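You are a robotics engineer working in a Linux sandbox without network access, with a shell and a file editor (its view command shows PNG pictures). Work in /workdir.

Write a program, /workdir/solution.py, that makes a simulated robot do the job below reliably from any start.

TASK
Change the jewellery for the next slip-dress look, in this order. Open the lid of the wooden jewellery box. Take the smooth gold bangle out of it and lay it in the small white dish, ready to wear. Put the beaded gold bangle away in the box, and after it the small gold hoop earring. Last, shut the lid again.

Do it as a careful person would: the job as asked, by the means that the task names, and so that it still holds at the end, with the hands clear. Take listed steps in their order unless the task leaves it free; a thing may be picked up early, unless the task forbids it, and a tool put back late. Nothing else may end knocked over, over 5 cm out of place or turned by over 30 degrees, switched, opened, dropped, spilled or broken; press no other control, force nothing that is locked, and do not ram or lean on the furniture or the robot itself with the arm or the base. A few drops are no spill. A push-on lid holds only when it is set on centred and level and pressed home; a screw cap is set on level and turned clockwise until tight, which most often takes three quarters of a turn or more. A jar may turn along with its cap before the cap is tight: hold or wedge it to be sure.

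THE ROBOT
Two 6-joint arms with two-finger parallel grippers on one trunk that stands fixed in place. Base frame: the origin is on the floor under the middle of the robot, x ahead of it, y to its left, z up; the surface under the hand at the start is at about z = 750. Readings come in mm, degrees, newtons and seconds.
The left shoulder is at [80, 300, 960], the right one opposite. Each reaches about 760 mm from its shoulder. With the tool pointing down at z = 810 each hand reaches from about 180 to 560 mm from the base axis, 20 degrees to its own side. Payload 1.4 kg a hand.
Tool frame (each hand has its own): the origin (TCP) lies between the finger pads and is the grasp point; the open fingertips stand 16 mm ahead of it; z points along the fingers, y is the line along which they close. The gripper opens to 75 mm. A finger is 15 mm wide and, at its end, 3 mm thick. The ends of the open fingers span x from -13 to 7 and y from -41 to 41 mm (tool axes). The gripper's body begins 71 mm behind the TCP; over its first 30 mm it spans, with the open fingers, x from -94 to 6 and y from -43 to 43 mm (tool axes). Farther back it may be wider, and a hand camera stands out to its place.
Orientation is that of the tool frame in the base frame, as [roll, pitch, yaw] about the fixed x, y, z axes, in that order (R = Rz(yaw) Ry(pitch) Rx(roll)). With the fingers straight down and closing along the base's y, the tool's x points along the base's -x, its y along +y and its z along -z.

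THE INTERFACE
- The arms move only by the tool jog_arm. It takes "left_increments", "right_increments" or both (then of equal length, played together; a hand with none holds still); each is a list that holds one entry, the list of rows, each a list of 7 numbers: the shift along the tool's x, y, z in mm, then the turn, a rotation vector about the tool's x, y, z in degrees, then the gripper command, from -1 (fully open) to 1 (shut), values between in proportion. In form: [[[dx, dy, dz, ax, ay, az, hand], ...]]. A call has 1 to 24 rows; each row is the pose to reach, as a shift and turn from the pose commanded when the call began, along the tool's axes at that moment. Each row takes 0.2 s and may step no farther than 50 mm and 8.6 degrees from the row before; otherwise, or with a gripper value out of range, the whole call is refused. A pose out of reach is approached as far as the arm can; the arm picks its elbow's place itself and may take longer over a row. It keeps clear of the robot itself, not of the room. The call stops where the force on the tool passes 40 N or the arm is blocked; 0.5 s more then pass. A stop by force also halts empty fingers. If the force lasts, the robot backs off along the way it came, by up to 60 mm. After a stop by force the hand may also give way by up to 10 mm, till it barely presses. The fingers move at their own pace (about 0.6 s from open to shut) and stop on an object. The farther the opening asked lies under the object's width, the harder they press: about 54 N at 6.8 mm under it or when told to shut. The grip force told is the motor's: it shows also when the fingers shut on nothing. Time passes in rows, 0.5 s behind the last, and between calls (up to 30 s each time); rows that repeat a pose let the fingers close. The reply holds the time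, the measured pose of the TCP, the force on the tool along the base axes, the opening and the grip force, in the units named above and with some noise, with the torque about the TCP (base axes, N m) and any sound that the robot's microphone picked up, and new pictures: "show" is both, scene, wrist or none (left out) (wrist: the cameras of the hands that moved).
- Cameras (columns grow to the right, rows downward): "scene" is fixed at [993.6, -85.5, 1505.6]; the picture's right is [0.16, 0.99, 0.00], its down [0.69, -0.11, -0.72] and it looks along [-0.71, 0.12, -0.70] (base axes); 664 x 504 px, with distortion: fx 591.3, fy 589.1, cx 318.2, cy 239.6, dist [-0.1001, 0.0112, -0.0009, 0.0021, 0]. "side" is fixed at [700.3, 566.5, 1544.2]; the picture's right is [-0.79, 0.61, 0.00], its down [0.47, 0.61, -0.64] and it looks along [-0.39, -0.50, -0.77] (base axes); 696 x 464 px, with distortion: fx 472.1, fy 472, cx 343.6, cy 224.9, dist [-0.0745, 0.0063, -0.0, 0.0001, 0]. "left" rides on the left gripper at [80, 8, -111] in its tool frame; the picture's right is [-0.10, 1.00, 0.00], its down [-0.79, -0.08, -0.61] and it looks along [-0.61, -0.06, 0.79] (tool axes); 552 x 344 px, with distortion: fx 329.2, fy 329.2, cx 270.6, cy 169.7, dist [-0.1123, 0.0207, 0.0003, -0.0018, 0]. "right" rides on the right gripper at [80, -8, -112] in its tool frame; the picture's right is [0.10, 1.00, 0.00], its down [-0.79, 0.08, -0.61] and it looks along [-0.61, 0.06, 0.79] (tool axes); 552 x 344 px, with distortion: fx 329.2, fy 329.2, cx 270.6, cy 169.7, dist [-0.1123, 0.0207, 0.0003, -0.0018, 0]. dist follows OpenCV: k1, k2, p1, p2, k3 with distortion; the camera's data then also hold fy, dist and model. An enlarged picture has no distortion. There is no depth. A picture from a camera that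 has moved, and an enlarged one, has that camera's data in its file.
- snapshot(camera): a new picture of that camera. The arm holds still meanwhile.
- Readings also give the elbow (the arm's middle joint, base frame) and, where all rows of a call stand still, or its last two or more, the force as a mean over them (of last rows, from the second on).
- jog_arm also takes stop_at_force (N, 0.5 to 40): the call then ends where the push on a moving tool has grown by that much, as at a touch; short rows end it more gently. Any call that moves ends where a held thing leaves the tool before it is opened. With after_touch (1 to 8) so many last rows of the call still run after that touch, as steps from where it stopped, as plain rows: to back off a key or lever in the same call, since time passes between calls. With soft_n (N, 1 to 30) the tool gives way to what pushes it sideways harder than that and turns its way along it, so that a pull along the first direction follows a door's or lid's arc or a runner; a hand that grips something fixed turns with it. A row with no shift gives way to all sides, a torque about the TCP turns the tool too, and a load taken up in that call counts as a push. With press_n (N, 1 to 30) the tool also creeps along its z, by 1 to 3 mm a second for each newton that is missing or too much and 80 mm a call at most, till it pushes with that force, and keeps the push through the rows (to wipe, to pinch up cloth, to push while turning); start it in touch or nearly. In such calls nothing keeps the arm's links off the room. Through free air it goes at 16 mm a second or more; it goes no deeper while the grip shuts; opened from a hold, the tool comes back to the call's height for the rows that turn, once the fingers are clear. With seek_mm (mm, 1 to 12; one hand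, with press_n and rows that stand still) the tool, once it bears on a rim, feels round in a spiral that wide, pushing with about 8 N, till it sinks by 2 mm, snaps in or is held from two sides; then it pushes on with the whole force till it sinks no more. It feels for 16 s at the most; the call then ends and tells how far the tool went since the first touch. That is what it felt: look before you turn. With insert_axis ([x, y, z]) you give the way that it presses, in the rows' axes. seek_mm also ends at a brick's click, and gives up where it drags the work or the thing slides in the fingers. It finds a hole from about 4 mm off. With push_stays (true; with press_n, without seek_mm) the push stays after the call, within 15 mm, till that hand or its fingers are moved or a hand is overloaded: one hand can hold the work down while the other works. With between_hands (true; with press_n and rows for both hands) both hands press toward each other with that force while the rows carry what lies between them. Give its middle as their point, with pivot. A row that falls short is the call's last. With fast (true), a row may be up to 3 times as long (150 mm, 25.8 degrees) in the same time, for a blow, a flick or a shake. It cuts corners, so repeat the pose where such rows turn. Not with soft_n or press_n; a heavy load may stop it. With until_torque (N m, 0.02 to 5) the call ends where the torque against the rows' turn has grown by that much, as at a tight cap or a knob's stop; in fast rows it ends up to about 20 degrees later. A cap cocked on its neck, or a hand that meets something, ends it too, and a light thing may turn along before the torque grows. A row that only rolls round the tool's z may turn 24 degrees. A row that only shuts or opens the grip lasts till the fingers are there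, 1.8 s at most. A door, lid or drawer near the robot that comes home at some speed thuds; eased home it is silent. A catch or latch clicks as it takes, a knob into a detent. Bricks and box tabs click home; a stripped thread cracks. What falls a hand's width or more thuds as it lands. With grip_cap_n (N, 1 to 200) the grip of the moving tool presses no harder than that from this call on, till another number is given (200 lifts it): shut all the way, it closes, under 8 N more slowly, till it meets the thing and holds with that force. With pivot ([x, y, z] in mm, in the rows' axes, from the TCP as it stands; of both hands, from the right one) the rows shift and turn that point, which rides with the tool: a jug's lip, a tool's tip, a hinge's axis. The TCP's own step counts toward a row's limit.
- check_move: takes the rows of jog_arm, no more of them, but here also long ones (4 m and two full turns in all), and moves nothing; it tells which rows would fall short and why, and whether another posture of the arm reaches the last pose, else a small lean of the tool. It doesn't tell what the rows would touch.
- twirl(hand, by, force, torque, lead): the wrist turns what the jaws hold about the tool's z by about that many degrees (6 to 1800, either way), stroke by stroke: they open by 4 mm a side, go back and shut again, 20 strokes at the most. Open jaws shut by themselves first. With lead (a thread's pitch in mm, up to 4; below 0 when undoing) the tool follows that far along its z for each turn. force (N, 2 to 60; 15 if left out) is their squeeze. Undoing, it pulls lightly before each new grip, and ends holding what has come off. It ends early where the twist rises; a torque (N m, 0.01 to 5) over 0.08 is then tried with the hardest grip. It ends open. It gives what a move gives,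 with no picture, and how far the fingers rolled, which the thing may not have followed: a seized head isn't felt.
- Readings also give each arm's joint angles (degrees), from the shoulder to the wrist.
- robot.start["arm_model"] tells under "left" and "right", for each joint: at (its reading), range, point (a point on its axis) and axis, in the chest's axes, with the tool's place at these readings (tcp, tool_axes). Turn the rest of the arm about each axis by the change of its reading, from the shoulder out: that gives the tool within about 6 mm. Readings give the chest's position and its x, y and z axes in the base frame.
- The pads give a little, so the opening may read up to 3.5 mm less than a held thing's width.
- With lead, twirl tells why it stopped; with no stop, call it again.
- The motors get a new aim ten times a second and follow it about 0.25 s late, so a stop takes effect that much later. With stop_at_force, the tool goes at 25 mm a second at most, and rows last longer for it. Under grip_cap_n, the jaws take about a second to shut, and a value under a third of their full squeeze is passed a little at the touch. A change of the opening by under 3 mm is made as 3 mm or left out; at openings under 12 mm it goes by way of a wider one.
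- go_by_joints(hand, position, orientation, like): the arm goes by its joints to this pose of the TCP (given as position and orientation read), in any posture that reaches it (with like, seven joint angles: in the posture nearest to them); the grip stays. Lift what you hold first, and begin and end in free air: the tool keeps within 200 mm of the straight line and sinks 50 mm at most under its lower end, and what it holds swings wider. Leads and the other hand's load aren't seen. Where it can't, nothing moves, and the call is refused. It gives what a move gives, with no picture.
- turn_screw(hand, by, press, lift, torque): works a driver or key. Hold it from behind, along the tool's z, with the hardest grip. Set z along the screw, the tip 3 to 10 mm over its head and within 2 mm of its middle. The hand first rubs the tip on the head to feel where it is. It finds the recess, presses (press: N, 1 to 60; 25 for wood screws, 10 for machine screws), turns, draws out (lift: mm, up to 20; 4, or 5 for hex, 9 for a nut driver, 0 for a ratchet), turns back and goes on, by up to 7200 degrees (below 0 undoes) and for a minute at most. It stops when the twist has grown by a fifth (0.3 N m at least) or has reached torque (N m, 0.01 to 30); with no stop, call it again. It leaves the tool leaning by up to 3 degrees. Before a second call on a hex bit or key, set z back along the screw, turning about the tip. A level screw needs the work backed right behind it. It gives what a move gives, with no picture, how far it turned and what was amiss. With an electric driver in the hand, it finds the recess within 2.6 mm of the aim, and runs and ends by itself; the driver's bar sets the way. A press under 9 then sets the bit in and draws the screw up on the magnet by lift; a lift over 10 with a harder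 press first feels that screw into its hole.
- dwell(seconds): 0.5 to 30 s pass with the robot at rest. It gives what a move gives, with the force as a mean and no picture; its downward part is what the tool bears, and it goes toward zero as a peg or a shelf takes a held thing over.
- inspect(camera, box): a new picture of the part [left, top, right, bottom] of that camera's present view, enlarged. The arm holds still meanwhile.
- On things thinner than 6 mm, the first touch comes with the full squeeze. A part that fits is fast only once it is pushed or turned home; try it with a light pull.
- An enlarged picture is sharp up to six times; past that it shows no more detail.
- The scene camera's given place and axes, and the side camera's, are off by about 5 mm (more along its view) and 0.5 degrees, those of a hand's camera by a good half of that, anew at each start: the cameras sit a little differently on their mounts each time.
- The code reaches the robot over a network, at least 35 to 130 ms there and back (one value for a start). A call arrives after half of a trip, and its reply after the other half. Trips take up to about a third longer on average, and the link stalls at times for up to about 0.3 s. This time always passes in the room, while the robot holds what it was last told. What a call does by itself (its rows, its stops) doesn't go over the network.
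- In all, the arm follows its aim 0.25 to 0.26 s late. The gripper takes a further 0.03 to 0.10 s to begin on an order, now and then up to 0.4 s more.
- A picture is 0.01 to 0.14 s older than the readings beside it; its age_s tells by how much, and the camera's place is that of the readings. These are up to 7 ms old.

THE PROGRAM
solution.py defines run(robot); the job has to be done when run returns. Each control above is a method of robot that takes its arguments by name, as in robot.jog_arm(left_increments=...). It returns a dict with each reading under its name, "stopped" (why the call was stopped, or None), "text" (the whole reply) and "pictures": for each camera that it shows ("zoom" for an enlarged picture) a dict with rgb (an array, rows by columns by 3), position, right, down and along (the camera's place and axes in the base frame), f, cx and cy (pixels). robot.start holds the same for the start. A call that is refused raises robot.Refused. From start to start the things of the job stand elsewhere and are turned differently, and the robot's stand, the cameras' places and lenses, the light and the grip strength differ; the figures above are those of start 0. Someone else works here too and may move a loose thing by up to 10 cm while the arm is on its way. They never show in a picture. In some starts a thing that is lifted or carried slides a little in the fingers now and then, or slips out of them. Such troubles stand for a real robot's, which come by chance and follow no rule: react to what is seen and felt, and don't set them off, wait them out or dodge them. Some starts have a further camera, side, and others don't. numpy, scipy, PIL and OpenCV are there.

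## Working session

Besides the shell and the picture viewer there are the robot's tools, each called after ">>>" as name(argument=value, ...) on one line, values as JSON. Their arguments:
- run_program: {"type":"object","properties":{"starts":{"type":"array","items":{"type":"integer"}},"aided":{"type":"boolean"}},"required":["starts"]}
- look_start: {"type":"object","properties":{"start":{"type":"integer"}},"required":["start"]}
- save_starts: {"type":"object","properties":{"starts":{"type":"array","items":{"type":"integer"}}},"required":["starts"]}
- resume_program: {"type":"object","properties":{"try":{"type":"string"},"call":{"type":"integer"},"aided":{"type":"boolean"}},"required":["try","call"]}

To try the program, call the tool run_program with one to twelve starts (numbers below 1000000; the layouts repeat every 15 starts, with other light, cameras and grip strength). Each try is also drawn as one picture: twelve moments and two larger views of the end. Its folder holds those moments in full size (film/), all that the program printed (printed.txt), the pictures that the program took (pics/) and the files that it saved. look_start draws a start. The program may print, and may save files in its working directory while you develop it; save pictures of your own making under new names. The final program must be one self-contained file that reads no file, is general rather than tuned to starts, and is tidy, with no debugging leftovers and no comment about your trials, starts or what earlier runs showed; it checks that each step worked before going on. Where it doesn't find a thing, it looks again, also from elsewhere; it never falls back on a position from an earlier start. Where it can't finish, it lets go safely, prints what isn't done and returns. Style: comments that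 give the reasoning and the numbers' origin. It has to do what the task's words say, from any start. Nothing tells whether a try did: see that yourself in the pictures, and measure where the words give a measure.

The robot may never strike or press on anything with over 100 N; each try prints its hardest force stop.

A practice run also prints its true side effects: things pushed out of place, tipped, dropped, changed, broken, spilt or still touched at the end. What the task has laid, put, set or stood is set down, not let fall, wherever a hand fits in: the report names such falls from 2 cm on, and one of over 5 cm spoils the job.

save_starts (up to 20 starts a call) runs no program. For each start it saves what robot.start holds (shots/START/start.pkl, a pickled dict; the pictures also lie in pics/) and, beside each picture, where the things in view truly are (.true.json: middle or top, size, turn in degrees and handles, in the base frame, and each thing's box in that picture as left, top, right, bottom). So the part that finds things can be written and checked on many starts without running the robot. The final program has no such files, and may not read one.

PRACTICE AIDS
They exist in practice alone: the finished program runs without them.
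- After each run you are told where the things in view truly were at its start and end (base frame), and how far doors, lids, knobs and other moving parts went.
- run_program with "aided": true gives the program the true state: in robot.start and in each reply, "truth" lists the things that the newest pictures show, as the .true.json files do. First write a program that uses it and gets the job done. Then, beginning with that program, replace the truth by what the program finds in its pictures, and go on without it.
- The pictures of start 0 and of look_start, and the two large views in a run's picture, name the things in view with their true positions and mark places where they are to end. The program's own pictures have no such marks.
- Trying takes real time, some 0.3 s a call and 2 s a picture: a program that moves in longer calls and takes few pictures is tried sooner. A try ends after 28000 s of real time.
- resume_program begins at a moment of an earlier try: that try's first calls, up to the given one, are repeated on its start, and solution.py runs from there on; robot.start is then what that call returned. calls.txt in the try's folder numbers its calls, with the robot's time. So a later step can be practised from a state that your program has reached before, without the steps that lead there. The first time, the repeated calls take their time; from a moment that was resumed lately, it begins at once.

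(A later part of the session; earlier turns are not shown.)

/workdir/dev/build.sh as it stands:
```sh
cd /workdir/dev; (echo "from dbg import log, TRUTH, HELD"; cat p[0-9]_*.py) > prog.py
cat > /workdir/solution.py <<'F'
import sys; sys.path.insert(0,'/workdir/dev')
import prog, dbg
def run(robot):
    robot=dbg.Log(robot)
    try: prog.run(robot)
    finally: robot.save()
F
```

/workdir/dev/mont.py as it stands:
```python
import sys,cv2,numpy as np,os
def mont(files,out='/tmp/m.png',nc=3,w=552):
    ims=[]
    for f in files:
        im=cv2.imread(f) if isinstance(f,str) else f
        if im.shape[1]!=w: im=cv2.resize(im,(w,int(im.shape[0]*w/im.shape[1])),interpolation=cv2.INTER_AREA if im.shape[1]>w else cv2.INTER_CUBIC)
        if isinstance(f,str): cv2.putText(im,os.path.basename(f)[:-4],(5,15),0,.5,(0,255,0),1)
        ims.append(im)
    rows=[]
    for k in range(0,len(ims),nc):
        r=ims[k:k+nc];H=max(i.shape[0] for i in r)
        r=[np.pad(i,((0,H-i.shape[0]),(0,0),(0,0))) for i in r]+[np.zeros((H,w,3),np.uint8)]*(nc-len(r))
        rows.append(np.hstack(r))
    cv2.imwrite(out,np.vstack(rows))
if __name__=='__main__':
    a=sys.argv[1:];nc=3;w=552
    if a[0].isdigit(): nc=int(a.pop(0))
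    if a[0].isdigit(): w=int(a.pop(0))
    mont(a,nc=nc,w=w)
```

>>> run_program(starts=[63004,64502,66008,67507,69000,70501,72003,73505,75006,76509,78012,79513], aided=false)

```text
start 63004: the program ran to its end; ended at 288 s after 183 calls; force stops 0; side effects: none; picture: runs/048_start63004/film.png
truly, at the start (base frame, mm): jewellery box lid middle [479.0, -60.0, 804.0], turned to -0.0 degrees (shut 0.0, open 105.0); trinket dish top [484.0, 102.0, 754.0], turned 93.0 degrees; beaded bangle middle [451.0, 235.0, 755.0], turned -16.0 degrees; hoop earring middle [375.0, -238.0, 752.0], turned -23.0 degrees; notebook cover middle [440.0, -423.0, 757.0], turned to 0.0 degrees (shut 178.0, open 0.0); green pen middle [463.0, -514.0, 763.0], turned -1.0 degrees; trinket dish middle [484.0, 102.0, 759.0], turned 93.0 degrees; jewellery box middle [480.0, -60.0, 775.0], turned 0.0 degrees; open notebook middle [440.0, -575.0, 755.0], turned 0.0 degrees; scented candle middle [718.0, 297.0, 806.0], turned -40.0 degrees; soft leather tie belt middle [757.0, -362.0, 768.0], its own corners [[744.0, -378.0, 779.0], [769.0, -347.0, 776.0], [762.0, -343.0, 754.0], [737.0, -373.0, 754.0]], 8% lying open; round tray middle [775.0, 338.0, 757.0], turned 0.0 degrees; spiral notepad middle [713.0, 84.0, 754.0], turned -55.0 degrees
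truly, at the end (base frame, mm): jewellery box lid middle [479.0, -60.0, 804.0], turned to -0.0 degrees (shut 0.0, open 105.0); plain bangle middle [484.0, 104.0, 759.0], turned -46.0 degrees; trinket dish top [486.0, 103.0, 754.0], turned 93.0 degrees; beaded bangle middle [475.0, -38.0, 761.0], turned -17.0 degrees; jewellery box top [480.0, -60.0, 756.0], turned 1.0 degrees; hoop earring middle [474.0, -102.0, 758.0], turned -25.0 degrees; notebook cover middle [440.0, -423.0, 757.0], turned to 0.0 degrees (shut 178.0, open 0.0); ribbon marker middle [305.0, -496.0, 733.0]; green pen middle [463.0, -514.0, 763.0], turned -1.0 degrees; trinket dish middle [486.0, 103.0, 759.0], turned 93.0 degrees; jewellery box middle [480.0, -60.0, 775.0], turned 1.0 degrees; open notebook middle [440.0, -575.0, 755.0], turned 0.0 degrees; scented candle middle [718.0, 297.0, 806.0], turned -40.0 degrees; soft leather tie belt middle [757.0, -362.0, 768.0], its own corners [[744.0, -378.0, 779.0], [769.0, -347.0, 776.0], [762.0, -343.0, 754.0], [737.0, -373.0, 754.0]], 8% lying open
truly, parts that move: jewellery box lid turns from 0 (shut) to 105 (open) degrees: -0 at the start, -0 to 105 on the way, -0 at the end; notebook cover turns from 178 (shut) to 0 (open) degrees: 0 at the start, 0 to 0 on the way, 0 at the end

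start 64502: the program ran to its end; ended at 279 s after 170 calls; force stops 0; side effects: none; picture: runs/048_start64502/film.png
truly, at the start (base frame, mm): jewellery box lid middle [429.0, -110.0, 804.0], turned to -0.0 degrees (shut 0.0, open 105.0); trinket dish top [329.0, 82.0, 754.0], turned -177.0 degrees; beaded bangle middle [343.0, 245.0, 755.0], turned 122.0 degrees; hoop earring middle [282.0, -322.0, 752.0], turned 89.0 degrees; notebook cover middle [390.0, -473.0, 757.0], turned to 0.0 degrees (shut 178.0, open 0.0); jewellery box middle [430.0, -110.0, 775.0], turned 0.0 degrees; trinket dish middle [329.0, 82.0, 759.0], turned -177.0 degrees; scented candle middle [668.0, 247.0, 806.0], turned -40.0 degrees; green pen middle [413.0, -564.0, 763.0], turned -1.0 degrees; ribbon marker middle [255.0, -546.0, 733.0]; scented candle middle [712.0, 342.0, 806.0], turned 0.0 degrees; open notebook middle [390.0, -625.0, 755.0], turned 0.0 degrees; soft leather tie belt middle [707.0, -412.0, 768.0], its own corners [[694.0, -428.0, 779.0], [719.0, -397.0, 776.0], [712.0, -393.0, 754.0], [687.0, -423.0, 754.0]], 8% lying open; round tray middle [725.0, 288.0, 757.0], turned 0.0 degrees; scented candle middle [765.0, 268.0, 800.0], turned -75.0 degrees; spiral notepad middle [663.0, 34.0, 754.0], turned -55.0 degrees
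truly, at the end (base frame, mm): jewellery box lid middle [428.0, -106.0, 804.0], turned to -0.0 degrees (shut 0.0, open 105.0); plain bangle middle [328.0, 86.0, 759.0], turned -59.0 degrees; trinket dish top [331.0, 84.0, 754.0], turned -177.0 degrees; beaded bangle middle [425.0, -84.0, 761.0], turned 131.0 degrees; jewellery box top [429.0, -106.0, 756.0], turned 0.0 degrees; hoop earring middle [421.0, -152.0, 758.0], turned -167.0 degrees; notebook cover middle [390.0, -473.0, 757.0], turned to 0.0 degrees (shut 178.0, open 0.0); jewellery box middle [429.0, -106.0, 775.0], turned 0.0 degrees; trinket dish middle [331.0, 84.0, 759.0], turned -177.0 degrees; green pen middle [413.0, -564.0, 763.0], turned -1.0 degrees; ribbon marker middle [255.0, -546.0, 733.0]; open notebook middle [390.0, -625.0, 755.0], turned 0.0 degrees; scented candle middle [668.0, 247.0, 806.0], turned -40.0 degrees; scented candle middle [712.0, 342.0, 806.0], turned 0.0 degrees; soft leather tie belt middle [707.0, -412.0, 768.0], its own corners [[694.0, -428.0, 779.0], [719.0, -397.0, 776.0], [712.0, -393.0, 754.0], [687.0, -423.0, 754.0]], 8% lying open; round tray middle [725.0, 288.0, 757.0], turned 0.0 degrees
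truly, parts that move: jewellery box lid turns from 0 (shut) to 105 (open) degrees: -0 at the start, -0 to 105 on the way, -0 at the end; notebook cover turns from 178 (shut) to 0 (open) degrees: 0 at the start, 0 to 0 on the way, 0 at the end

start 66008: the program ran to its end; ended at 352 s after 208 calls; force stops 0; side effects: none; picture: runs/048_start66008/film.png
truly, at the start (base frame, mm): jewellery box lid middle [479.0, -10.0, 804.0], turned to -0.0 degrees (shut 0.0, open 105.0); trinket dish top [407.0, 155.0, 754.0], turned -149.0 degrees; beaded bangle middle [565.0, 342.0, 755.0], turned -55.0 degrees; hoop earring middle [589.0, -186.0, 752.0], turned 22.0 degrees; notebook cover middle [440.0, -373.0, 757.0], turned to 0.0 degrees (shut 178.0, open 0.0); trinket dish middle [407.0, 155.0, 759.0], turned -149.0 degrees; green pen middle [463.0, -464.0, 763.0], turned -1.0 degrees; ribbon marker middle [305.0, -446.0, 733.0]; open notebook middle [440.0, -525.0, 755.0], turned 0.0 degrees; jewellery box middle [480.0, -10.0, 775.0], turned 0.0 degrees; scented candle middle [718.0, 347.0, 806.0], turned -40.0 degrees; soft leather tie belt middle [757.0, -312.0, 768.0], its own corners [[744.0, -328.0, 779.0], [769.0, -297.0, 776.0], [762.0, -293.0, 754.0], [737.0, -323.0, 754.0]], 8% lying open; spiral notepad middle [713.0, 134.0, 754.0], turned -55.0 degrees; scented candle middle [762.0, 442.0, 806.0], turned 0.0 degrees; round tray middle [775.0, 388.0, 757.0], turned 0.0 degrees; scented candle middle [815.0, 368.0, 800.0], turned -75.0 degrees
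truly, at the end (base frame, mm): jewellery box lid middle [483.0, -8.0, 804.0], turned to -0.0 degrees (shut 0.0, open 105.0); plain bangle middle [406.0, 156.0, 758.0], turned -1.0 degrees; trinket dish top [407.0, 155.0, 754.0], turned -149.0 degrees; beaded bangle middle [477.0, 14.0, 761.0], turned -70.0 degrees; jewellery box top [484.0, -8.0, 756.0], turned 1.0 degrees; hoop earring middle [480.0, -51.0, 758.0], turned -2.0 degrees; notebook cover middle [440.0, -373.0, 757.0], turned to 0.0 degrees (shut 178.0, open 0.0); ribbon marker middle [305.0, -446.0, 733.0]; trinket dish middle [407.0, 155.0, 759.0], turned -149.0 degrees; green pen middle [463.0, -464.0, 763.0], turned -1.0 degrees; open notebook middle [440.0, -525.0, 755.0], turned 0.0 degrees; jewellery box middle [484.0, -8.0, 775.0], turned 1.0 degrees; scented candle middle [718.0, 347.0, 806.0], turned -40.0 degrees; soft leather tie belt middle [757.0, -312.0, 768.0], its own corners [[744.0, -328.0, 779.0], [769.0, -297.0, 776.0], [762.0, -293.0, 754.0], [737.0, -323.0, 754.0]], 8% lying open
truly, parts that move: jewellery box lid turns from 0 (shut) to 105 (open) degrees: -0 at the start, -0 to 105 on the way, -0 at the end; notebook cover turns from 178 (shut) to 0 (open) degrees: 0 at the start, 0 to 0 on the way, 0 at the end

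start 67507: the program ran to its end; ended at 343 s after 213 calls; force stops 0; side effects: none; picture: runs/048_start67507/film.png
truly, at the start (base frame, mm): jewellery box lid middle [479.0, -60.0, 804.0], turned to -0.0 degrees (shut 0.0, open 105.0); trinket dish top [522.0, 150.0, 754.0], turned 154.0 degrees; beaded bangle middle [445.0, 343.0, 755.0], turned -54.0 degrees; hoop earring middle [589.0, -160.0, 752.0], turned 29.0 degrees; notebook cover middle [440.0, -423.0, 757.0], turned to 0.0 degrees (shut 178.0, open 0.0); trinket dish middle [522.0, 150.0, 759.0], turned 154.0 degrees; green pen middle [463.0, -514.0, 763.0], turned -1.0 degrees; jewellery box middle [480.0, -60.0, 775.0], turned 0.0 degrees; open notebook middle [440.0, -575.0, 755.0], turned 0.0 degrees; scented candle middle [718.0, 297.0, 806.0], turned -40.0 degrees; soft leather tie belt middle [757.0, -362.0, 768.0], its own corners [[744.0, -378.0, 779.0], [769.0, -347.0, 776.0], [762.0, -343.0, 754.0], [737.0, -373.0, 754.0]], 8% lying open; scented candle middle [762.0, 392.0, 806.0], turned 0.0 degrees; round tray middle [775.0, 338.0, 757.0], turned 0.0 degrees; spiral notepad middle [713.0, 84.0, 754.0], turned -55.0 degrees; scented candle middle [815.0, 318.0, 800.0], turned -75.0 degrees
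truly, at the end (base frame, mm): jewellery box lid middle [500.0, -56.0, 804.0], turned to -0.0 degrees (shut 0.0, open 105.0); plain bangle middle [520.0, 153.0, 758.0], turned -36.0 degrees; trinket dish top [523.0, 153.0, 754.0], turned 154.0 degrees; beaded bangle middle [499.0, -35.0, 761.0], turned -75.0 degrees; jewellery box top [501.0, -56.0, 756.0], turned 1.0 degrees; hoop earring middle [501.0, -97.0, 758.0], turned 122.0 degrees; notebook cover middle [440.0, -423.0, 757.0], turned to 0.0 degrees (shut 178.0, open 0.0); ribbon marker middle [305.0, -496.0, 733.0]; trinket dish middle [523.0, 153.0, 759.0], turned 154.0 degrees; green pen middle [463.0, -514.0, 763.0], turned -1.0 degrees; open notebook middle [440.0, -575.0, 755.0], turned 0.0 degrees; jewellery box middle [501.0, -56.0, 775.0], turned 1.0 degrees; scented candle middle [718.0, 297.0, 806.0], turned -40.0 degrees; scented candle middle [762.0, 392.0, 806.0], turned 0.0 degrees
truly, parts that move: jewellery box lid turns from 0 (shut) to 105 (open) degrees: -0 at the start, -0 to 100 on the way, -0 at the end; notebook cover turns from 178 (shut) to 0 (open) degrees: 0 at the start, 0 to 0 on the way, 0 at the end
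Trying again: the box isn't seen where it was

start 69000: the program ran to its end; ended at 272 s after 168 calls; force stops 0; side effects: none; picture: runs/048_start69000/film.png
truly, at the start (base frame, mm): jewellery box lid middle [479.0, -60.0, 804.0], turned to -0.0 degrees (shut 0.0, open 105.0); trinket dish top [350.0, 90.0, 754.0], turned -174.0 degrees; beaded bangle middle [414.0, 343.0, 755.0], turned -42.0 degrees; hoop earring middle [511.0, -277.0, 752.0], turned -162.0 degrees; notebook cover middle [440.0, -423.0, 757.0], turned to 0.0 degrees (shut 178.0, open 0.0); green pen middle [463.0, -514.0, 763.0], turned -1.0 degrees; trinket dish middle [350.0, 90.0, 759.0], turned -174.0 degrees; ribbon marker middle [305.0, -496.0, 733.0]; jewellery box middle [480.0, -60.0, 775.0], turned 0.0 degrees; open notebook middle [440.0, -575.0, 755.0], turned 0.0 degrees; scented candle middle [718.0, 297.0, 806.0], turned -40.0 degrees; soft leather tie belt middle [757.0, -362.0, 768.0], its own corners [[744.0, -378.0, 779.0], [769.0, -347.0, 776.0], [762.0, -343.0, 754.0], [737.0, -373.0, 754.0]], 8% lying open; scented candle middle [762.0, 392.0, 806.0], turned 0.0 degrees; round tray middle [775.0, 338.0, 757.0], turned 0.0 degrees; spiral notepad middle [713.0, 84.0, 754.0], turned -55.0 degrees; scented candle middle [815.0, 318.0, 800.0], turned -75.0 degrees
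truly, at the end (base frame, mm): jewellery box lid middle [482.0, -58.0, 804.0], turned to -0.0 degrees (shut 0.0, open 105.0); plain bangle middle [351.0, 94.0, 759.0], turned -56.0 degrees; trinket dish top [351.0, 92.0, 754.0], turned -174.0 degrees; beaded bangle middle [478.0, -36.0, 761.0], turned -65.0 degrees; jewellery box top [483.0, -58.0, 756.0], turned 2.0 degrees; hoop earring middle [476.0, -102.0, 758.0], turned -77.0 degrees; notebook cover middle [440.0, -423.0, 757.0], turned to 0.0 degrees (shut 178.0, open 0.0); ribbon marker middle [305.0, -496.0, 733.0]; trinket dish middle [351.0, 92.0, 759.0], turned -174.0 degrees; green pen middle [463.0, -514.0, 763.0], turned -1.0 degrees; jewellery box middle [483.0, -58.0, 775.0], turned 2.0 degrees; open notebook middle [440.0, -575.0, 755.0], turned 0.0 degrees; scented candle middle [718.0, 297.0, 806.0], turned -40.0 degrees; scented candle middle [762.0, 392.0, 806.0], turned 0.0 degrees
truly, parts that move: jewellery box lid turns from 0 (shut) to 105 (open) degrees: -0 at the start, -0 to 105 on the way, -0 at the end; notebook cover turns from 178 (shut) to 0 (open) degrees: 0 at the start, 0 to 0 on the way, 0 at the end

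start 70501: the program ran to its end; ended at 279 s after 172 calls; force stops 0; side effects: none; picture: runs/048_start70501/film.png
truly, at the start (base frame, mm): jewellery box lid middle [479.0, -60.0, 804.0], turned to -0.0 degrees (shut 0.0, open 105.0); trinket dish top [393.0, 125.0, 754.0], turned 92.0 degrees; beaded bangle middle [519.0, 329.0, 755.0], turned -58.0 degrees; hoop earring middle [446.0, -227.0, 752.0], turned 173.0 degrees; notebook cover middle [440.0, -423.0, 757.0], turned to 0.0 degrees (shut 178.0, open 0.0); trinket dish middle [393.0, 125.0, 759.0], turned 92.0 degrees; green pen middle [463.0, -514.0, 763.0], turned -1.0 degrees; jewellery box middle [480.0, -60.0, 775.0], turned 0.0 degrees; open notebook middle [440.0, -575.0, 755.0], turned 0.0 degrees; scented candle middle [718.0, 297.0, 806.0], turned -40.0 degrees; soft leather tie belt middle [757.0, -362.0, 768.0], its own corners [[744.0, -378.0, 779.0], [769.0, -347.0, 776.0], [762.0, -343.0, 754.0], [737.0, -373.0, 754.0]], 8% lying open; scented candle middle [762.0, 392.0, 806.0], turned 0.0 degrees; round tray middle [775.0, 338.0, 757.0], turned 0.0 degrees; spiral notepad middle [713.0, 84.0, 754.0], turned -55.0 degrees; scented candle middle [815.0, 318.0, 800.0], turned -75.0 degrees
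truly, at the end (base frame, mm): jewellery box lid middle [482.0, -57.0, 804.0], turned to -0.0 degrees (shut 0.0, open 105.0); plain bangle middle [394.0, 127.0, 759.0], turned -47.0 degrees; trinket dish top [393.0, 125.0, 754.0], turned 92.0 degrees; beaded bangle middle [476.0, -36.0, 761.0], turned -75.0 degrees; jewellery box top [483.0, -57.0, 756.0], turned 1.0 degrees; hoop earring middle [481.0, -97.0, 758.0], turned -111.0 degrees; notebook cover middle [440.0, -423.0, 757.0], turned to 0.0 degrees (shut 178.0, open 0.0); trinket dish middle [393.0, 125.0, 759.0], turned 92.0 degrees; ribbon marker middle [305.0, -496.0, 733.0]; green pen middle [463.0, -514.0, 763.0], turned -1.0 degrees; jewellery box middle [483.0, -57.0, 775.0], turned 1.0 degrees; open notebook middle [440.0, -575.0, 755.0], turned 0.0 degrees; scented candle middle [718.0, 297.0, 806.0], turned -40.0 degrees; soft leather tie belt middle [757.0, -362.0, 768.0], its own corners [[744.0, -378.0, 779.0], [769.0, -347.0, 776.0], [762.0, -343.0, 754.0], [737.0, -373.0, 754.0]], 8% lying open
truly, parts that move: jewellery box lid turns from 0 (shut) to 105 (open) degrees: -0 at the start, -0 to 105 on the way, -0 at the end; notebook cover turns from 178 (shut) to 0 (open) degrees: 0 at the start, 0 to 0 on the way, 0 at the end

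start 72003: the program ran to its end; ended at 279 s after 180 calls; force stops 0; side effects: none; picture: runs/048_start72003/film.png
truly, at the start (base frame, mm): jewellery box lid middle [479.0, -10.0, 804.0], turned to -0.0 degrees (shut 0.0, open 105.0); trinket dish top [439.0, 145.0, 754.0], turned 4.0 degrees; beaded bangle middle [410.0, 299.0, 755.0], turned 33.0 degrees; hoop earring middle [387.0, -201.0, 752.0], turned -95.0 degrees; notebook cover middle [440.0, -373.0, 757.0], turned to 0.0 degrees (shut 178.0, open 0.0); trinket dish middle [439.0, 145.0, 759.0], turned 4.0 degrees; green pen middle [463.0, -464.0, 763.0], turned -1.0 degrees; open notebook middle [440.0, -525.0, 755.0], turned 0.0 degrees; jewellery box middle [480.0, -10.0, 775.0], turned 0.0 degrees; scented candle middle [718.0, 347.0, 806.0], turned -40.0 degrees; soft leather tie belt middle [757.0, -312.0, 768.0], its own corners [[744.0, -328.0, 779.0], [769.0, -297.0, 776.0], [762.0, -293.0, 754.0], [737.0, -323.0, 754.0]], 8% lying open; spiral notepad middle [713.0, 134.0, 754.0], turned -55.0 degrees; scented candle middle [762.0, 442.0, 806.0], turned 0.0 degrees; round tray middle [775.0, 388.0, 757.0], turned 0.0 degrees; scented candle middle [815.0, 368.0, 800.0], turned -75.0 degrees
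truly, at the end (base frame, mm): jewellery box lid middle [480.0, -7.0, 804.0], turned to -0.0 degrees (shut 0.0, open 105.0); plain bangle middle [435.0, 153.0, 759.0], turned -43.0 degrees; trinket dish top [440.0, 150.0, 754.0], turned 4.0 degrees; beaded bangle middle [473.0, 16.0, 761.0], turned 18.0 degrees; jewellery box top [481.0, -7.0, 756.0], turned 2.0 degrees; hoop earring middle [470.0, -50.0, 758.0], turned -112.0 degrees; notebook cover middle [440.0, -373.0, 757.0], turned to 0.0 degrees (shut 178.0, open 0.0); ribbon marker middle [305.0, -446.0, 733.0]; trinket dish middle [440.0, 150.0, 759.0], turned 4.0 degrees; green pen middle [463.0, -464.0, 763.0], turned -1.0 degrees; open notebook middle [440.0, -525.0, 755.0], turned 0.0 degrees; jewellery box middle [481.0, -7.0, 775.0], turned 2.0 degrees; scented candle middle [718.0, 347.0, 806.0], turned -40.0 degrees; spiral notepad middle [713.0, 134.0, 754.0], turned -55.0 degrees; soft leather tie belt middle [757.0, -312.0, 768.0], its own corners [[744.0, -328.0, 779.0], [769.0, -297.0, 776.0], [762.0, -293.0, 754.0], [737.0, -323.0, 754.0]], 8% lying open
truly, parts that move: jewellery box lid turns from 0 (shut) to 105 (open) degrees: -0 at the start, -0 to 105 on the way, -0 at the end; notebook cover turns from 178 (shut) to 0 (open) degrees: 0 at the start, 0 to 0 on the way, 0 at the end

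start 73505: the program ran to its end; ended at 289 s after 176 calls; force stops 0; side effects: none; picture: runs/048_start73505/film.png
truly, at the start (base frame, mm): jewellery box lid middle [479.0, -60.0, 804.0], turned to -0.0 degrees (shut 0.0, open 105.0); trinket dish top [536.0, 148.0, 754.0], turned 34.0 degrees; beaded bangle middle [388.0, 269.0, 755.0], turned 125.0 degrees; hoop earring middle [494.0, -222.0, 752.0], turned 108.0 degrees; notebook cover middle [440.0, -423.0, 757.0], turned to 0.0 degrees (shut 178.0, open 0.0); trinket dish middle [536.0, 148.0, 759.0], turned 34.0 degrees; green pen middle [463.0, -514.0, 763.0], turned -1.0 degrees; ribbon marker middle [305.0, -496.0, 733.0]; jewellery box middle [480.0, -60.0, 775.0], turned 0.0 degrees; open notebook middle [440.0, -575.0, 755.0], turned 0.0 degrees; scented candle middle [718.0, 297.0, 806.0], turned -40.0 degrees; soft leather tie belt middle [757.0, -362.0, 768.0], its own corners [[744.0, -378.0, 779.0], [769.0, -347.0, 776.0], [762.0, -343.0, 754.0], [737.0, -373.0, 754.0]], 8% lying open; scented candle middle [762.0, 392.0, 806.0], turned 0.0 degrees; round tray middle [775.0, 338.0, 757.0], turned 0.0 degrees; spiral notepad middle [713.0, 84.0, 754.0], turned -55.0 degrees; scented candle middle [815.0, 318.0, 800.0], turned -75.0 degrees
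truly, at the end (base frame, mm): jewellery box lid middle [478.0, -60.0, 804.0], turned to -0.0 degrees (shut 0.0, open 105.0); plain bangle middle [532.0, 148.0, 759.0], turned 3.0 degrees; trinket dish top [536.0, 148.0, 754.0], turned 34.0 degrees; beaded bangle middle [473.0, -37.0, 761.0], turned 119.0 degrees; jewellery box top [479.0, -60.0, 756.0], turned 1.0 degrees; hoop earring middle [482.0, -102.0, 758.0], turned -163.0 degrees; notebook cover middle [440.0, -423.0, 757.0], turned to 0.0 degrees (shut 178.0, open 0.0); ribbon marker middle [305.0, -496.0, 733.0]; green pen middle [463.0, -514.0, 763.0], turned -1.0 degrees; trinket dish middle [536.0, 148.0, 759.0], turned 34.0 degrees; jewellery box middle [479.0, -60.0, 775.0], turned 1.0 degrees; open notebook middle [440.0, -575.0, 755.0], turned 0.0 degrees; scented candle middle [718.0, 297.0, 806.0], turned -40.0 degrees; scented candle middle [762.0, 392.0, 806.0], turned 0.0 degrees
truly, parts that move: jewellery box lid turns from 0 (shut) to 105 (open) degrees: -0 at the start, -0 to 105 on the way, -0 at the end; notebook cover turns from 178 (shut) to 0 (open) degrees: 0 at the start, 0 to 0 on the way, 0 at the end

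start 75006: the program ran to its end; ended at 292 s after 175 calls; force stops 0; side effects: none; picture: runs/048_start75006/film.png
truly, at the start (base frame, mm): jewellery box lid middle [479.0, -60.0, 804.0], turned to -0.0 degrees (shut 0.0, open 105.0); trinket dish top [489.0, 116.0, 754.0], turned -83.0 degrees; beaded bangle middle [419.0, 256.0, 755.0], turned -89.0 degrees; hoop earring middle [515.0, -261.0, 752.0], turned 55.0 degrees; notebook cover middle [440.0, -423.0, 757.0], turned to 0.0 degrees (shut 178.0, open 0.0); trinket dish middle [489.0, 116.0, 759.0], turned -83.0 degrees; green pen middle [463.0, -514.0, 763.0], turned -1.0 degrees; ribbon marker middle [305.0, -496.0, 733.0]; jewellery box middle [480.0, -60.0, 775.0], turned 0.0 degrees; open notebook middle [440.0, -575.0, 755.0], turned 0.0 degrees; scented candle middle [718.0, 297.0, 806.0], turned -40.0 degrees; soft leather tie belt middle [757.0, -362.0, 768.0], its own corners [[744.0, -378.0, 779.0], [769.0, -347.0, 776.0], [762.0, -343.0, 754.0], [737.0, -373.0, 754.0]], 8% lying open; scented candle middle [762.0, 392.0, 806.0], turned 0.0 degrees; round tray middle [775.0, 338.0, 757.0], turned 0.0 degrees; spiral notepad middle [713.0, 84.0, 754.0], turned -55.0 degrees; scented candle middle [815.0, 318.0, 800.0], turned -75.0 degrees
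truly, at the end (base frame, mm): jewellery box lid middle [483.0, -57.0, 804.0], turned to -0.0 degrees (shut 0.0, open 105.0); plain bangle middle [487.0, 118.0, 759.0], turned -45.0 degrees; trinket dish top [489.0, 116.0, 754.0], turned -83.0 degrees; beaded bangle middle [479.0, -37.0, 761.0], turned -89.0 degrees; jewellery box top [484.0, -57.0, 756.0], turned 0.0 degrees; hoop earring middle [477.0, -99.0, 758.0], turned 140.0 degrees; notebook cover middle [440.0, -423.0, 757.0], turned to 0.0 degrees (shut 178.0, open 0.0); ribbon marker middle [305.0, -496.0, 733.0]; green pen middle [463.0, -514.0, 763.0], turned -1.0 degrees; trinket dish middle [489.0, 116.0, 759.0], turned -83.0 degrees; jewellery box middle [484.0, -57.0, 775.0], turned 0.0 degrees; open notebook middle [440.0, -575.0, 755.0], turned 0.0 degrees; scented candle middle [718.0, 297.0, 806.0], turned -40.0 degrees
truly, parts that move: jewellery box lid turns from 0 (shut) to 105 (open) degrees: -0 at the start, -0 to 105 on the way, -0 at the end; notebook cover turns from 178 (shut) to 0 (open) degrees: 0 at the start, 0 to 0 on the way, 0 at the end

start 76509: the program ran to its end; ended at 297 s after 175 calls; force stops 0; side effects: none; picture: runs/048_start76509/film.png
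truly, at the start (base frame, mm): jewellery box lid middle [479.0, -60.0, 804.0], turned to -0.0 degrees (shut 0.0, open 105.0); trinket dish top [396.0, 135.0, 754.0], turned -134.0 degrees; beaded bangle middle [446.0, 346.0, 755.0], turned 146.0 degrees; hoop earring middle [499.0, -218.0, 752.0], turned 155.0 degrees; notebook cover middle [440.0, -423.0, 757.0], turned to 0.0 degrees (shut 178.0, open 0.0); trinket dish middle [396.0, 135.0, 759.0], turned -134.0 degrees; green pen middle [463.0, -514.0, 763.0], turned -1.0 degrees; jewellery box middle [480.0, -60.0, 775.0], turned 0.0 degrees; open notebook middle [440.0, -575.0, 755.0], turned 0.0 degrees; scented candle middle [718.0, 297.0, 806.0], turned -40.0 degrees; soft leather tie belt middle [757.0, -362.0, 768.0], its own corners [[744.0, -378.0, 779.0], [769.0, -347.0, 776.0], [762.0, -343.0, 754.0], [737.0, -373.0, 754.0]], 8% lying open; scented candle middle [762.0, 392.0, 806.0], turned 0.0 degrees; round tray middle [775.0, 338.0, 757.0], turned 0.0 degrees; spiral notepad middle [713.0, 84.0, 754.0], turned -55.0 degrees; scented candle middle [815.0, 318.0, 800.0], turned -75.0 degrees
truly, at the end (base frame, mm): jewellery box lid middle [481.0, -58.0, 804.0], turned to -0.0 degrees (shut 0.0, open 105.0); plain bangle middle [391.0, 134.0, 759.0], turned -4.0 degrees; trinket dish top [396.0, 135.0, 754.0], turned -134.0 degrees; beaded bangle middle [477.0, -38.0, 761.0], turned 145.0 degrees; jewellery box top [482.0, -58.0, 756.0], turned 2.0 degrees; hoop earring middle [474.0, -103.0, 758.0], turned -110.0 degrees; notebook cover middle [440.0, -423.0, 757.0], turned to 0.0 degrees (shut 178.0, open 0.0); trinket dish middle [396.0, 135.0, 759.0], turned -134.0 degrees; ribbon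 marker middle [305.0, -496.0, 733.0]; green pen middle [463.0, -514.0, 763.0], turned -1.0 degrees; jewellery box middle [482.0, -58.0, 775.0], turned 2.0 degrees; open notebook middle [440.0, -575.0, 755.0], turned 0.0 degrees; scented candle middle [718.0, 297.0, 806.0], turned -40.0 degrees; soft leather tie belt middle [757.0, -362.0, 768.0], its own corners [[744.0, -378.0, 779.0], [769.0, -347.0, 776.0], [762.0, -343.0, 754.0], [737.0, -373.0, 754.0]], 8% lying open; scented candle middle [762.0, 392.0, 806.0], turned 0.0 degrees
truly, parts that move: jewellery box lid turns from 0 (shut) to 105 (open) degrees: -0 at the start, -0 to 105 on the way, -0 at the end; notebook cover turns from 178 (shut) to 0 (open) degrees: 0 at the start, 0 to 0 on the way, 0 at the end

start 78012: the program ran to its end; ended at 274 s after 170 calls; force stops 0; side effects: none; picture: runs/048_start78012/film.png
truly, at the start (base frame, mm): jewellery box lid middle [479.0, -60.0, 804.0], turned to -0.0 degrees (shut 0.0, open 105.0); trinket dish top [406.0, 127.0, 754.0], turned -164.0 degrees; beaded bangle middle [553.0, 257.0, 755.0], turned 127.0 degrees; hoop earring middle [498.0, -226.0, 752.0], turned -21.0 degrees; notebook cover middle [440.0, -423.0, 757.0], turned to 0.0 degrees (shut 178.0, open 0.0); trinket dish middle [406.0, 127.0, 759.0], turned -164.0 degrees; green pen middle [463.0, -514.0, 763.0], turned -1.0 degrees; ribbon marker middle [305.0, -496.0, 733.0]; jewellery box middle [480.0, -60.0, 775.0], turned 0.0 degrees; open notebook middle [440.0, -575.0, 755.0], turned 0.0 degrees; scented candle middle [718.0, 297.0, 806.0], turned -40.0 degrees; soft leather tie belt middle [757.0, -362.0, 768.0], its own corners [[744.0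, -378.0, 779.0], [769.0, -347.0, 776.0], [762.0, -343.0, 754.0], [737.0, -373.0, 754.0]], 8% lying open; scented candle middle [762.0, 392.0, 806.0], turned 0.0 degrees; round tray middle [775.0, 338.0, 757.0], turned 0.0 degrees; spiral notepad middle [713.0, 84.0, 754.0], turned -55.0 degrees; scented candle middle [815.0, 318.0, 800.0], turned -75.0 degrees
truly, at the end (base frame, mm): jewellery box lid middle [477.0, -57.0, 804.0], turned to -0.0 degrees (shut 0.0, open 105.0); plain bangle middle [408.0, 127.0, 758.0], turned -45.0 degrees; trinket dish top [407.0, 128.0, 754.0], turned -164.0 degrees; beaded bangle middle [475.0, -36.0, 761.0], turned 104.0 degrees; jewellery box top [478.0, -57.0, 756.0], turned 0.0 degrees; hoop earring middle [475.0, -97.0, 758.0], turned 72.0 degrees; notebook cover middle [440.0, -423.0, 757.0], turned to 0.0 degrees (shut 178.0, open 0.0); trinket dish middle [407.0, 128.0, 759.0], turned -164.0 degrees; ribbon marker middle [305.0, -496.0, 733.0]; green pen middle [463.0, -514.0, 763.0], turned -1.0 degrees; jewellery box middle [478.0, -57.0, 775.0], turned 0.0 degrees; open notebook middle [440.0, -575.0, 755.0], turned 0.0 degrees; scented candle middle [718.0, 297.0, 806.0], turned -40.0 degrees; soft leather tie belt middle [757.0, -362.0, 768.0], its own corners [[744.0, -378.0, 779.0], [769.0, -347.0, 776.0], [762.0, -343.0, 754.0], [737.0, -373.0, 754.0]], 8% lying open
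truly, parts that move: jewellery box lid turns from 0 (shut) to 105 (open) degrees: -0 at the start, -0 to 105 on the way, -0 at the end; notebook cover turns from 178 (shut) to 0 (open) degrees: 0 at the start, 0 to 0 on the way, 0 at the end

start 79513: the program ran to its end; ended at 286 s after 172 calls; force stops 0; side effects: none; picture: runs/048_start79513/film.png
truly, at the start (base frame, mm): jewellery box lid middle [479.0, -60.0, 804.0], turned to -0.0 degrees (shut 0.0, open 105.0); trinket dish top [513.0, 130.0, 754.0], turned 6.0 degrees; beaded bangle middle [341.0, 330.0, 755.0], turned -20.0 degrees; hoop earring middle [597.0, -218.0, 752.0], turned -63.0 degrees; notebook cover middle [440.0, -423.0, 757.0], turned to 0.0 degrees (shut 178.0, open 0.0); trinket dish middle [513.0, 130.0, 759.0], turned 6.0 degrees; green pen middle [463.0, -514.0, 763.0], turned -1.0 degrees; ribbon marker middle [305.0, -496.0, 733.0]; jewellery box middle [480.0, -60.0, 775.0], turned 0.0 degrees; open notebook middle [440.0, -575.0, 755.0], turned 0.0 degrees; scented candle middle [718.0, 297.0, 806.0], turned -40.0 degrees; soft leather tie belt middle [757.0, -362.0, 768.0], its own corners [[744.0, -378.0, 779.0], [769.0, -347.0, 776.0], [762.0, -343.0, 754.0], [737.0, -373.0, 754.0]], 8% lying open; scented candle middle [762.0, 392.0, 806.0], turned 0.0 degrees; round tray middle [775.0, 338.0, 757.0], turned 0.0 degrees; spiral notepad middle [713.0, 84.0, 754.0], turned -55.0 degrees; scented candle middle [815.0, 318.0, 800.0], turned -75.0 degrees
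truly, at the end (base frame, mm): jewellery box lid middle [482.0, -58.0, 804.0], turned to -0.0 degrees (shut 0.0, open 105.0); plain bangle middle [507.0, 129.0, 759.0], turned 2.0 degrees; trinket dish top [512.0, 128.0, 754.0], turned 6.0 degrees; beaded bangle middle [476.0, -37.0, 761.0], turned -31.0 degrees; jewellery box top [483.0, -58.0, 756.0], turned 1.0 degrees; hoop earring middle [475.0, -102.0, 758.0], turned -78.0 degrees; notebook cover middle [440.0, -423.0, 757.0], turned to 0.0 degrees (shut 178.0, open 0.0); ribbon marker middle [305.0, -496.0, 733.0]; trinket dish middle [512.0, 128.0, 759.0], turned 6.0 degrees; green pen middle [463.0, -514.0, 763.0], turned -1.0 degrees; jewellery box middle [483.0, -58.0, 775.0], turned 1.0 degrees; open notebook middle [440.0, -575.0, 755.0], turned 0.0 degrees; scented candle middle [718.0, 297.0, 806.0], turned -40.0 degrees
truly, parts that move: jewellery box lid turns from 0 (shut) to 105 (open) degrees: -0 at the start, -0 to 105 on the way, -0 at the end; notebook cover turns from 178 (shut) to 0 (open) degrees: 0 at the start, 0 to 0 on the way, 0 at the end
```

```bash
cd /workdir && for d in runs/048_* runs/047_*; do echo -n "${d#runs/} "; awk '{printf "%s", ($4=="jog_arm"?"j":($4=="dwell"?"":($4=="snapshot"?"S":$4)))} END{print ""}' $d/calls.txt; done; sed -n 1134,1152p solution.py; cd runs/048_start67507/pics; ls *.png | tr '\n' ' '; python /workdir/dev/mont.py 4 330 $(ls *.png | sed -n 28,39p)
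```

```text
048_start63004 SjSjSjSjSjSjSjjSjSjSjSjSjSjSjSjSjSjjjSjjjjjjjjSjSjSjSjjSjjjjjjjjSjjjjjjjjjSjSjjSjjjjjjjSjjjjjjjjSjjSjjSjjjjjjjjSjjjjjjjjSjSjjSjjjjjjjjSjjSjjjjjjjjjSj
048_start64502 SjSjSjSjSjSjSjjSjSjSjSjSjSjSjSjSjSjjjSjjjjjjjjjSjSjSjSjjSjjjjjjSjjjjjjjjjSjSjjSjjjjjjSjjjjjjjjjjjjSjjSjjSjjjjjjjSjjjjjjjjSjSjjSjjjjjjjjjSj
048_start66008 SjSjSjSjSjSjSjjSjSjSjSjSjSjSjSjSjSjjjSjjjjjjjjSjSjSjSjjSjjjjjjjSjjjjjjjjSjSjjSjjjjjjSjjjjjjjjSjjSjjSjjjjjjSjjjjjjjjjjSjSjjSjjjjjjjSjjSjjjjjjjjSjjSjjjjjjjjSjjSjjjjjjjjjjSj
048_start67507 SjSjSjSjSjSjSjjSjSjSjSjSjSjSjSjSjSjSSjjSjjjjjjjjjjjjjjSjSjSjjjSjjSjjSjjjjjjjjjjSjSjjSjSjjSjjjjjjSjjjjjjjjjjSjSjjSjjjjjjjSjjjjjjjjjjSjjSjjSjjjjjjjSjjjjjjjjjjjjSjSjjSjjjjjjjjjSj
048_start69000 SjSjSjSjSjSjSjjSjSjSjSjSjSjSjSjSjSjjjSjjjjjjjjjSjSjSjSjjSjjjjjjjSjjjjjjjjSjSjjSjjjjjjjjSjjjjjjjjSjjSjjSjjjjjjjSjjjjjjjjSjSjjSjjjjjjjjjSj
048_start70501 SjSjSjSjSjSjSjjSjSjSjSjSjSjSjSjSjSjjjSjjjjjjjjjSjSjSjSjjSjjjjjjSjjjjjjjjjSjSjjSjjjjjjSjjjjjjjjjSjjSjjSjjjjjjSjjjjjjjjjjjjjjSjSjjSjjjjjjjjjSj
048_start72003 SjSjSjSjSjSjSjjSjSjSjSjSjSjSjSjSjSjjjSjjjjjjjjSjSjSjSjjSjjjjjjjjSjjjjjjjjSjSjjSjjjjjjjjSjjjjjjjjSjjSjjSjjjjjjSjjjjjjjjSjSjjSjjjjjjjjSjjSjjjjjjjjSj
048_start73505 SjSjSjSjSjSjSjjSjSjSjSjSjSjSjSjSjSjjjSjjjjjjjjjjSjSjSjSjjSjjjjjjjjSjjjjjjjjSjSjjSjjjjjjSjjjjjjjjjjSjjSjjSjjjjjjSjjjjjjjjjjjjjjSjSjjSjjjjjjjjjjSj
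048_start75006 SjSjSjSjSjSjSjjSjSjSjSjSjSjSjSjSjSjjjSjjjjjjjjjSjSjSjSjjSjjjjjjSjjjjjjjjjSjSjjSjjjjjjjjSjjjjjjjjSjjSjjSjjjjjjjjSjjjjjjjjjjjjjSjSjjSjjjjjjjjjjSj
048_start76509 SjSjSjSjSjSjSjjSjSjSjSjSjSjSjSjSjSjjjSjjjjjjjjjSjSjSjSjjSjjjjjjjjSjjjjjjjjSjSjjSjjjjjjjSjjjjjjjjjjjjSjjSjjSjjjjjjjSjjjjjjjjjjjSjSjjSjjjjjjjjjSj
048_start78012 SjSjSjSjSjSjSjjSjSjSjSjSjSjSjSjSjSjjjSjjjjjjjjSjSjSjSjjSjjjjjjSjjjjjjjjSjSjjSjjjjjjSjjjjjjjjSjjSjjSjjjjjjjjSjjjjjjjjjjjjjSjSjjSjjjjjjjjjSj
048_start79513 SjSjSjSjSjSjSjjSjSjSjSjSjSjSjSjSjSjjjSjjjjjjjjSjSjSjSjjSjjjjjjjjSjjjjjjjjjjjjSjSjjSjjjjjjSjjjjjjjjjSjjSjjSjjjjjjSjjjjjjjjjSjSjjSjjjjjjjjjjSj
047_start48004 SjSjSjSjSjSjSjjSjSjSjSjSjSjSjSjSjSjjjSjjjjjjjjSjSjSjSjjSjjjjjjSjjjjjjjjSjSjjSjjjjjjjSjjjjjjjjSjjSjjSjjjjjjjSjjjjjjjjSjSjjSjjjjjjjjjSj
047_start700224 SjSjSjSjSjSjSjSjSjSjSjSjSjSjjSjSjSjSjSjSjSjSjSjSjjjSjjSjjSjjjjjjjjjSjSjSjSjjSjjjjjjjSjjjjjjjjjjSjSjjSjjjjjjjjSjjjjjjjjjjjjjSjjSjjSjjjjjjSjjjjjjjjjjjjjSjSjjSjjjjjjjjSj
047_start700576 SjSjSjSjSjSjSjjSjSjSjSjSjSjSjSjSjSjjjSjjjjjjjjjjSjSjSjSjjSjjjjjjSjjjjjjjjSjSjjSjjjjjjjjSjjjjjjjjjjjjSjjSjjSjjjjjjjjSjjjjjjjjjjjjjjSjSjjSjjjjjjjjjSj
        raise Trouble("the box is out of sight")

    def tab_pose(self, hand, angle, lean, clear=False):
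        """The pose that grips the tab, or that is drawn back clear of it."""
        return tool_at(apply(hand.box @ lid_swing(angle), TAB), attitude(hand.state[2], lean),
                       PADS + 34 * clear * UP)

    def swing_lid(self, hand, goal, lean, wary):
        """Pinch the tab by its sides and lead it round the hinge. The tab turns between the pads,
        so the hand keeps its attitude; leaning forward keeps its body off the open lid."""
        self.use(hand).set_fingers(TAB_WIDTH + 25)
        hand.travel(self.tab_pose(hand, hand.lid, lean, clear=True))
        before = hand.state[:4].copy()
        seen = self.see_box(hand, hand.look())
        if (wary and not seen) or np.abs(hand.state[:4] - before).max() > 10:
            raise Setback("the box isn't seen where it was")
        try:
            T = self.tab_pose(hand, hand.lid, lean)
            hand.settle(T, step=10)
000_left.png 000_right.png 000_scene.png 000_side.png 001_scene.png 004_left.png 008_left.png 011_left.png 015_left.png 018_left.png 022_left.png 027_right.png 031_right.png 034_right.png 038_right.png 041_right.png 045_right.png 048_scene.png 052_right.png 054_scene.png 058_left.png 060_scene.png 061_side.png 066_right.png 086_right.png 088_scene.png 091_left.png 097_right.png 102_right.png 107_right.png 122_right.png 125_right.png 130_left.png 133_left.png 138_left.png 147_left.png 160_left.png 164_left.png 168_left.png 179_left.png 192_left.png 196_right.png 201_right.png 211_right.png 226_right.png 229_right.png 234_right.png 246_right.png 
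```

View /tmp/m.png

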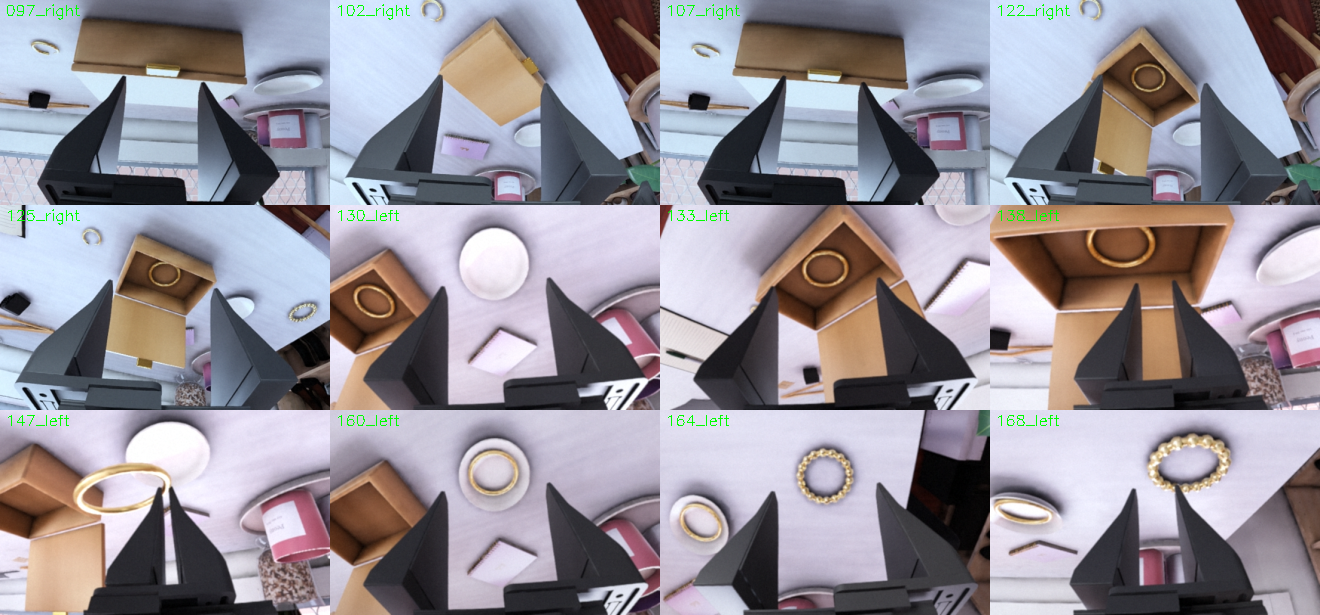

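View /workdir/runs/048_start66008/film.png

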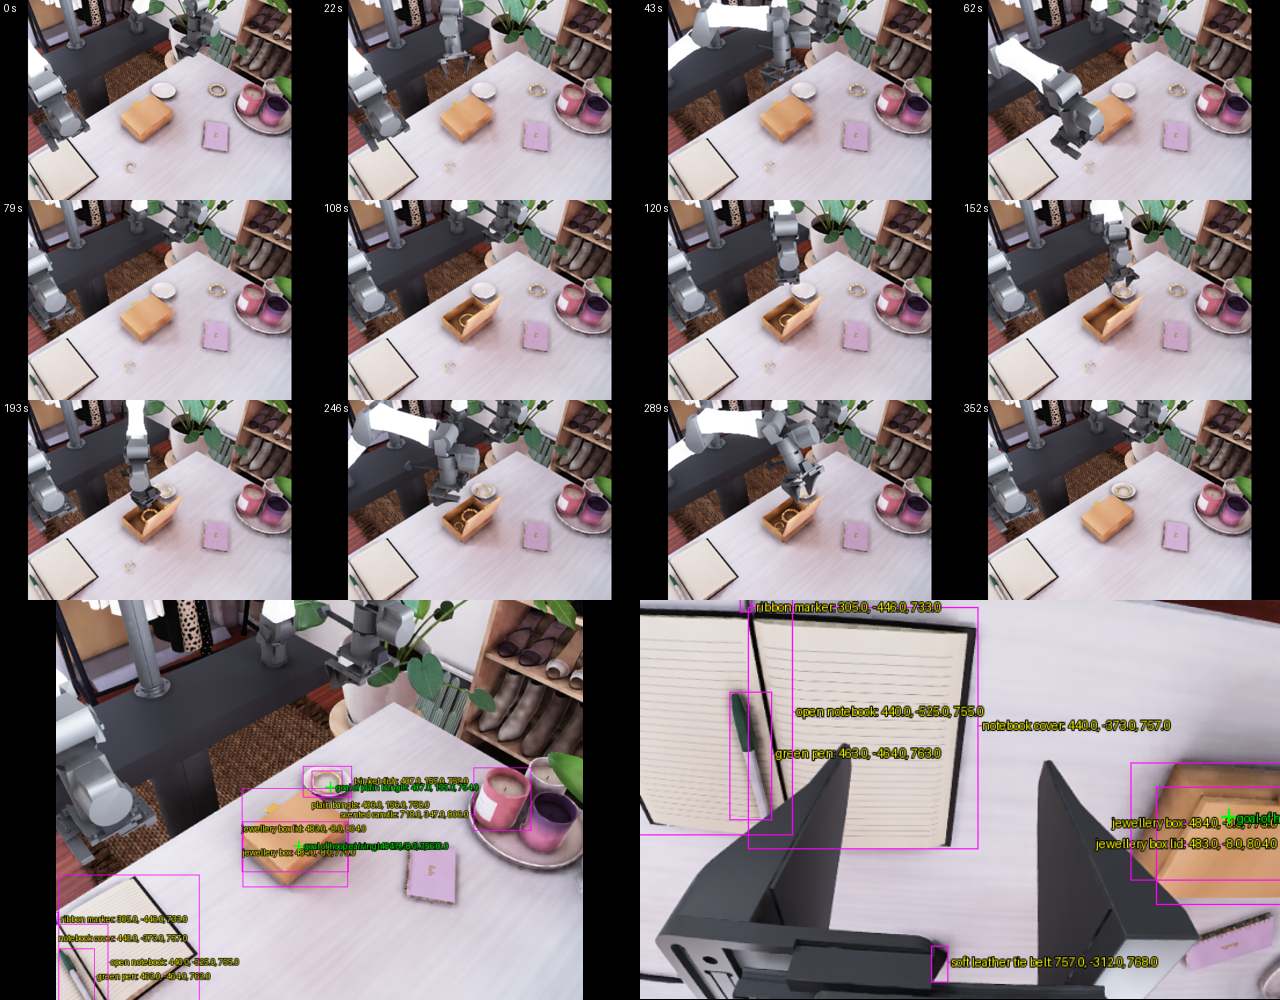

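```bash
cd /workdir && grep -n -A36 "def swing_lid" dev/p5_job.py | grep -n "DEV"; grep -n "JOINT_LAG =" -B3 dev/p4_hand.py; sh dev/build.sh
```

```text
15:217-            log("tab", width, gap(T, hand.pose))  # DEV
29:231-            log("swung", hand.opening, hand.state[LID])  # DEV
16-              ((-10, -12, -140), (62, 12, -112))]
17-# Friction leaves each joint behind its command, in the way it last moved. These degrees are two
18-# thirds of that lag: making up for all of it would overshoot.
19:JOINT_LAG = np.array([0.07, 0.5, 0.47, 0.25, 0.2, 0.2])
```

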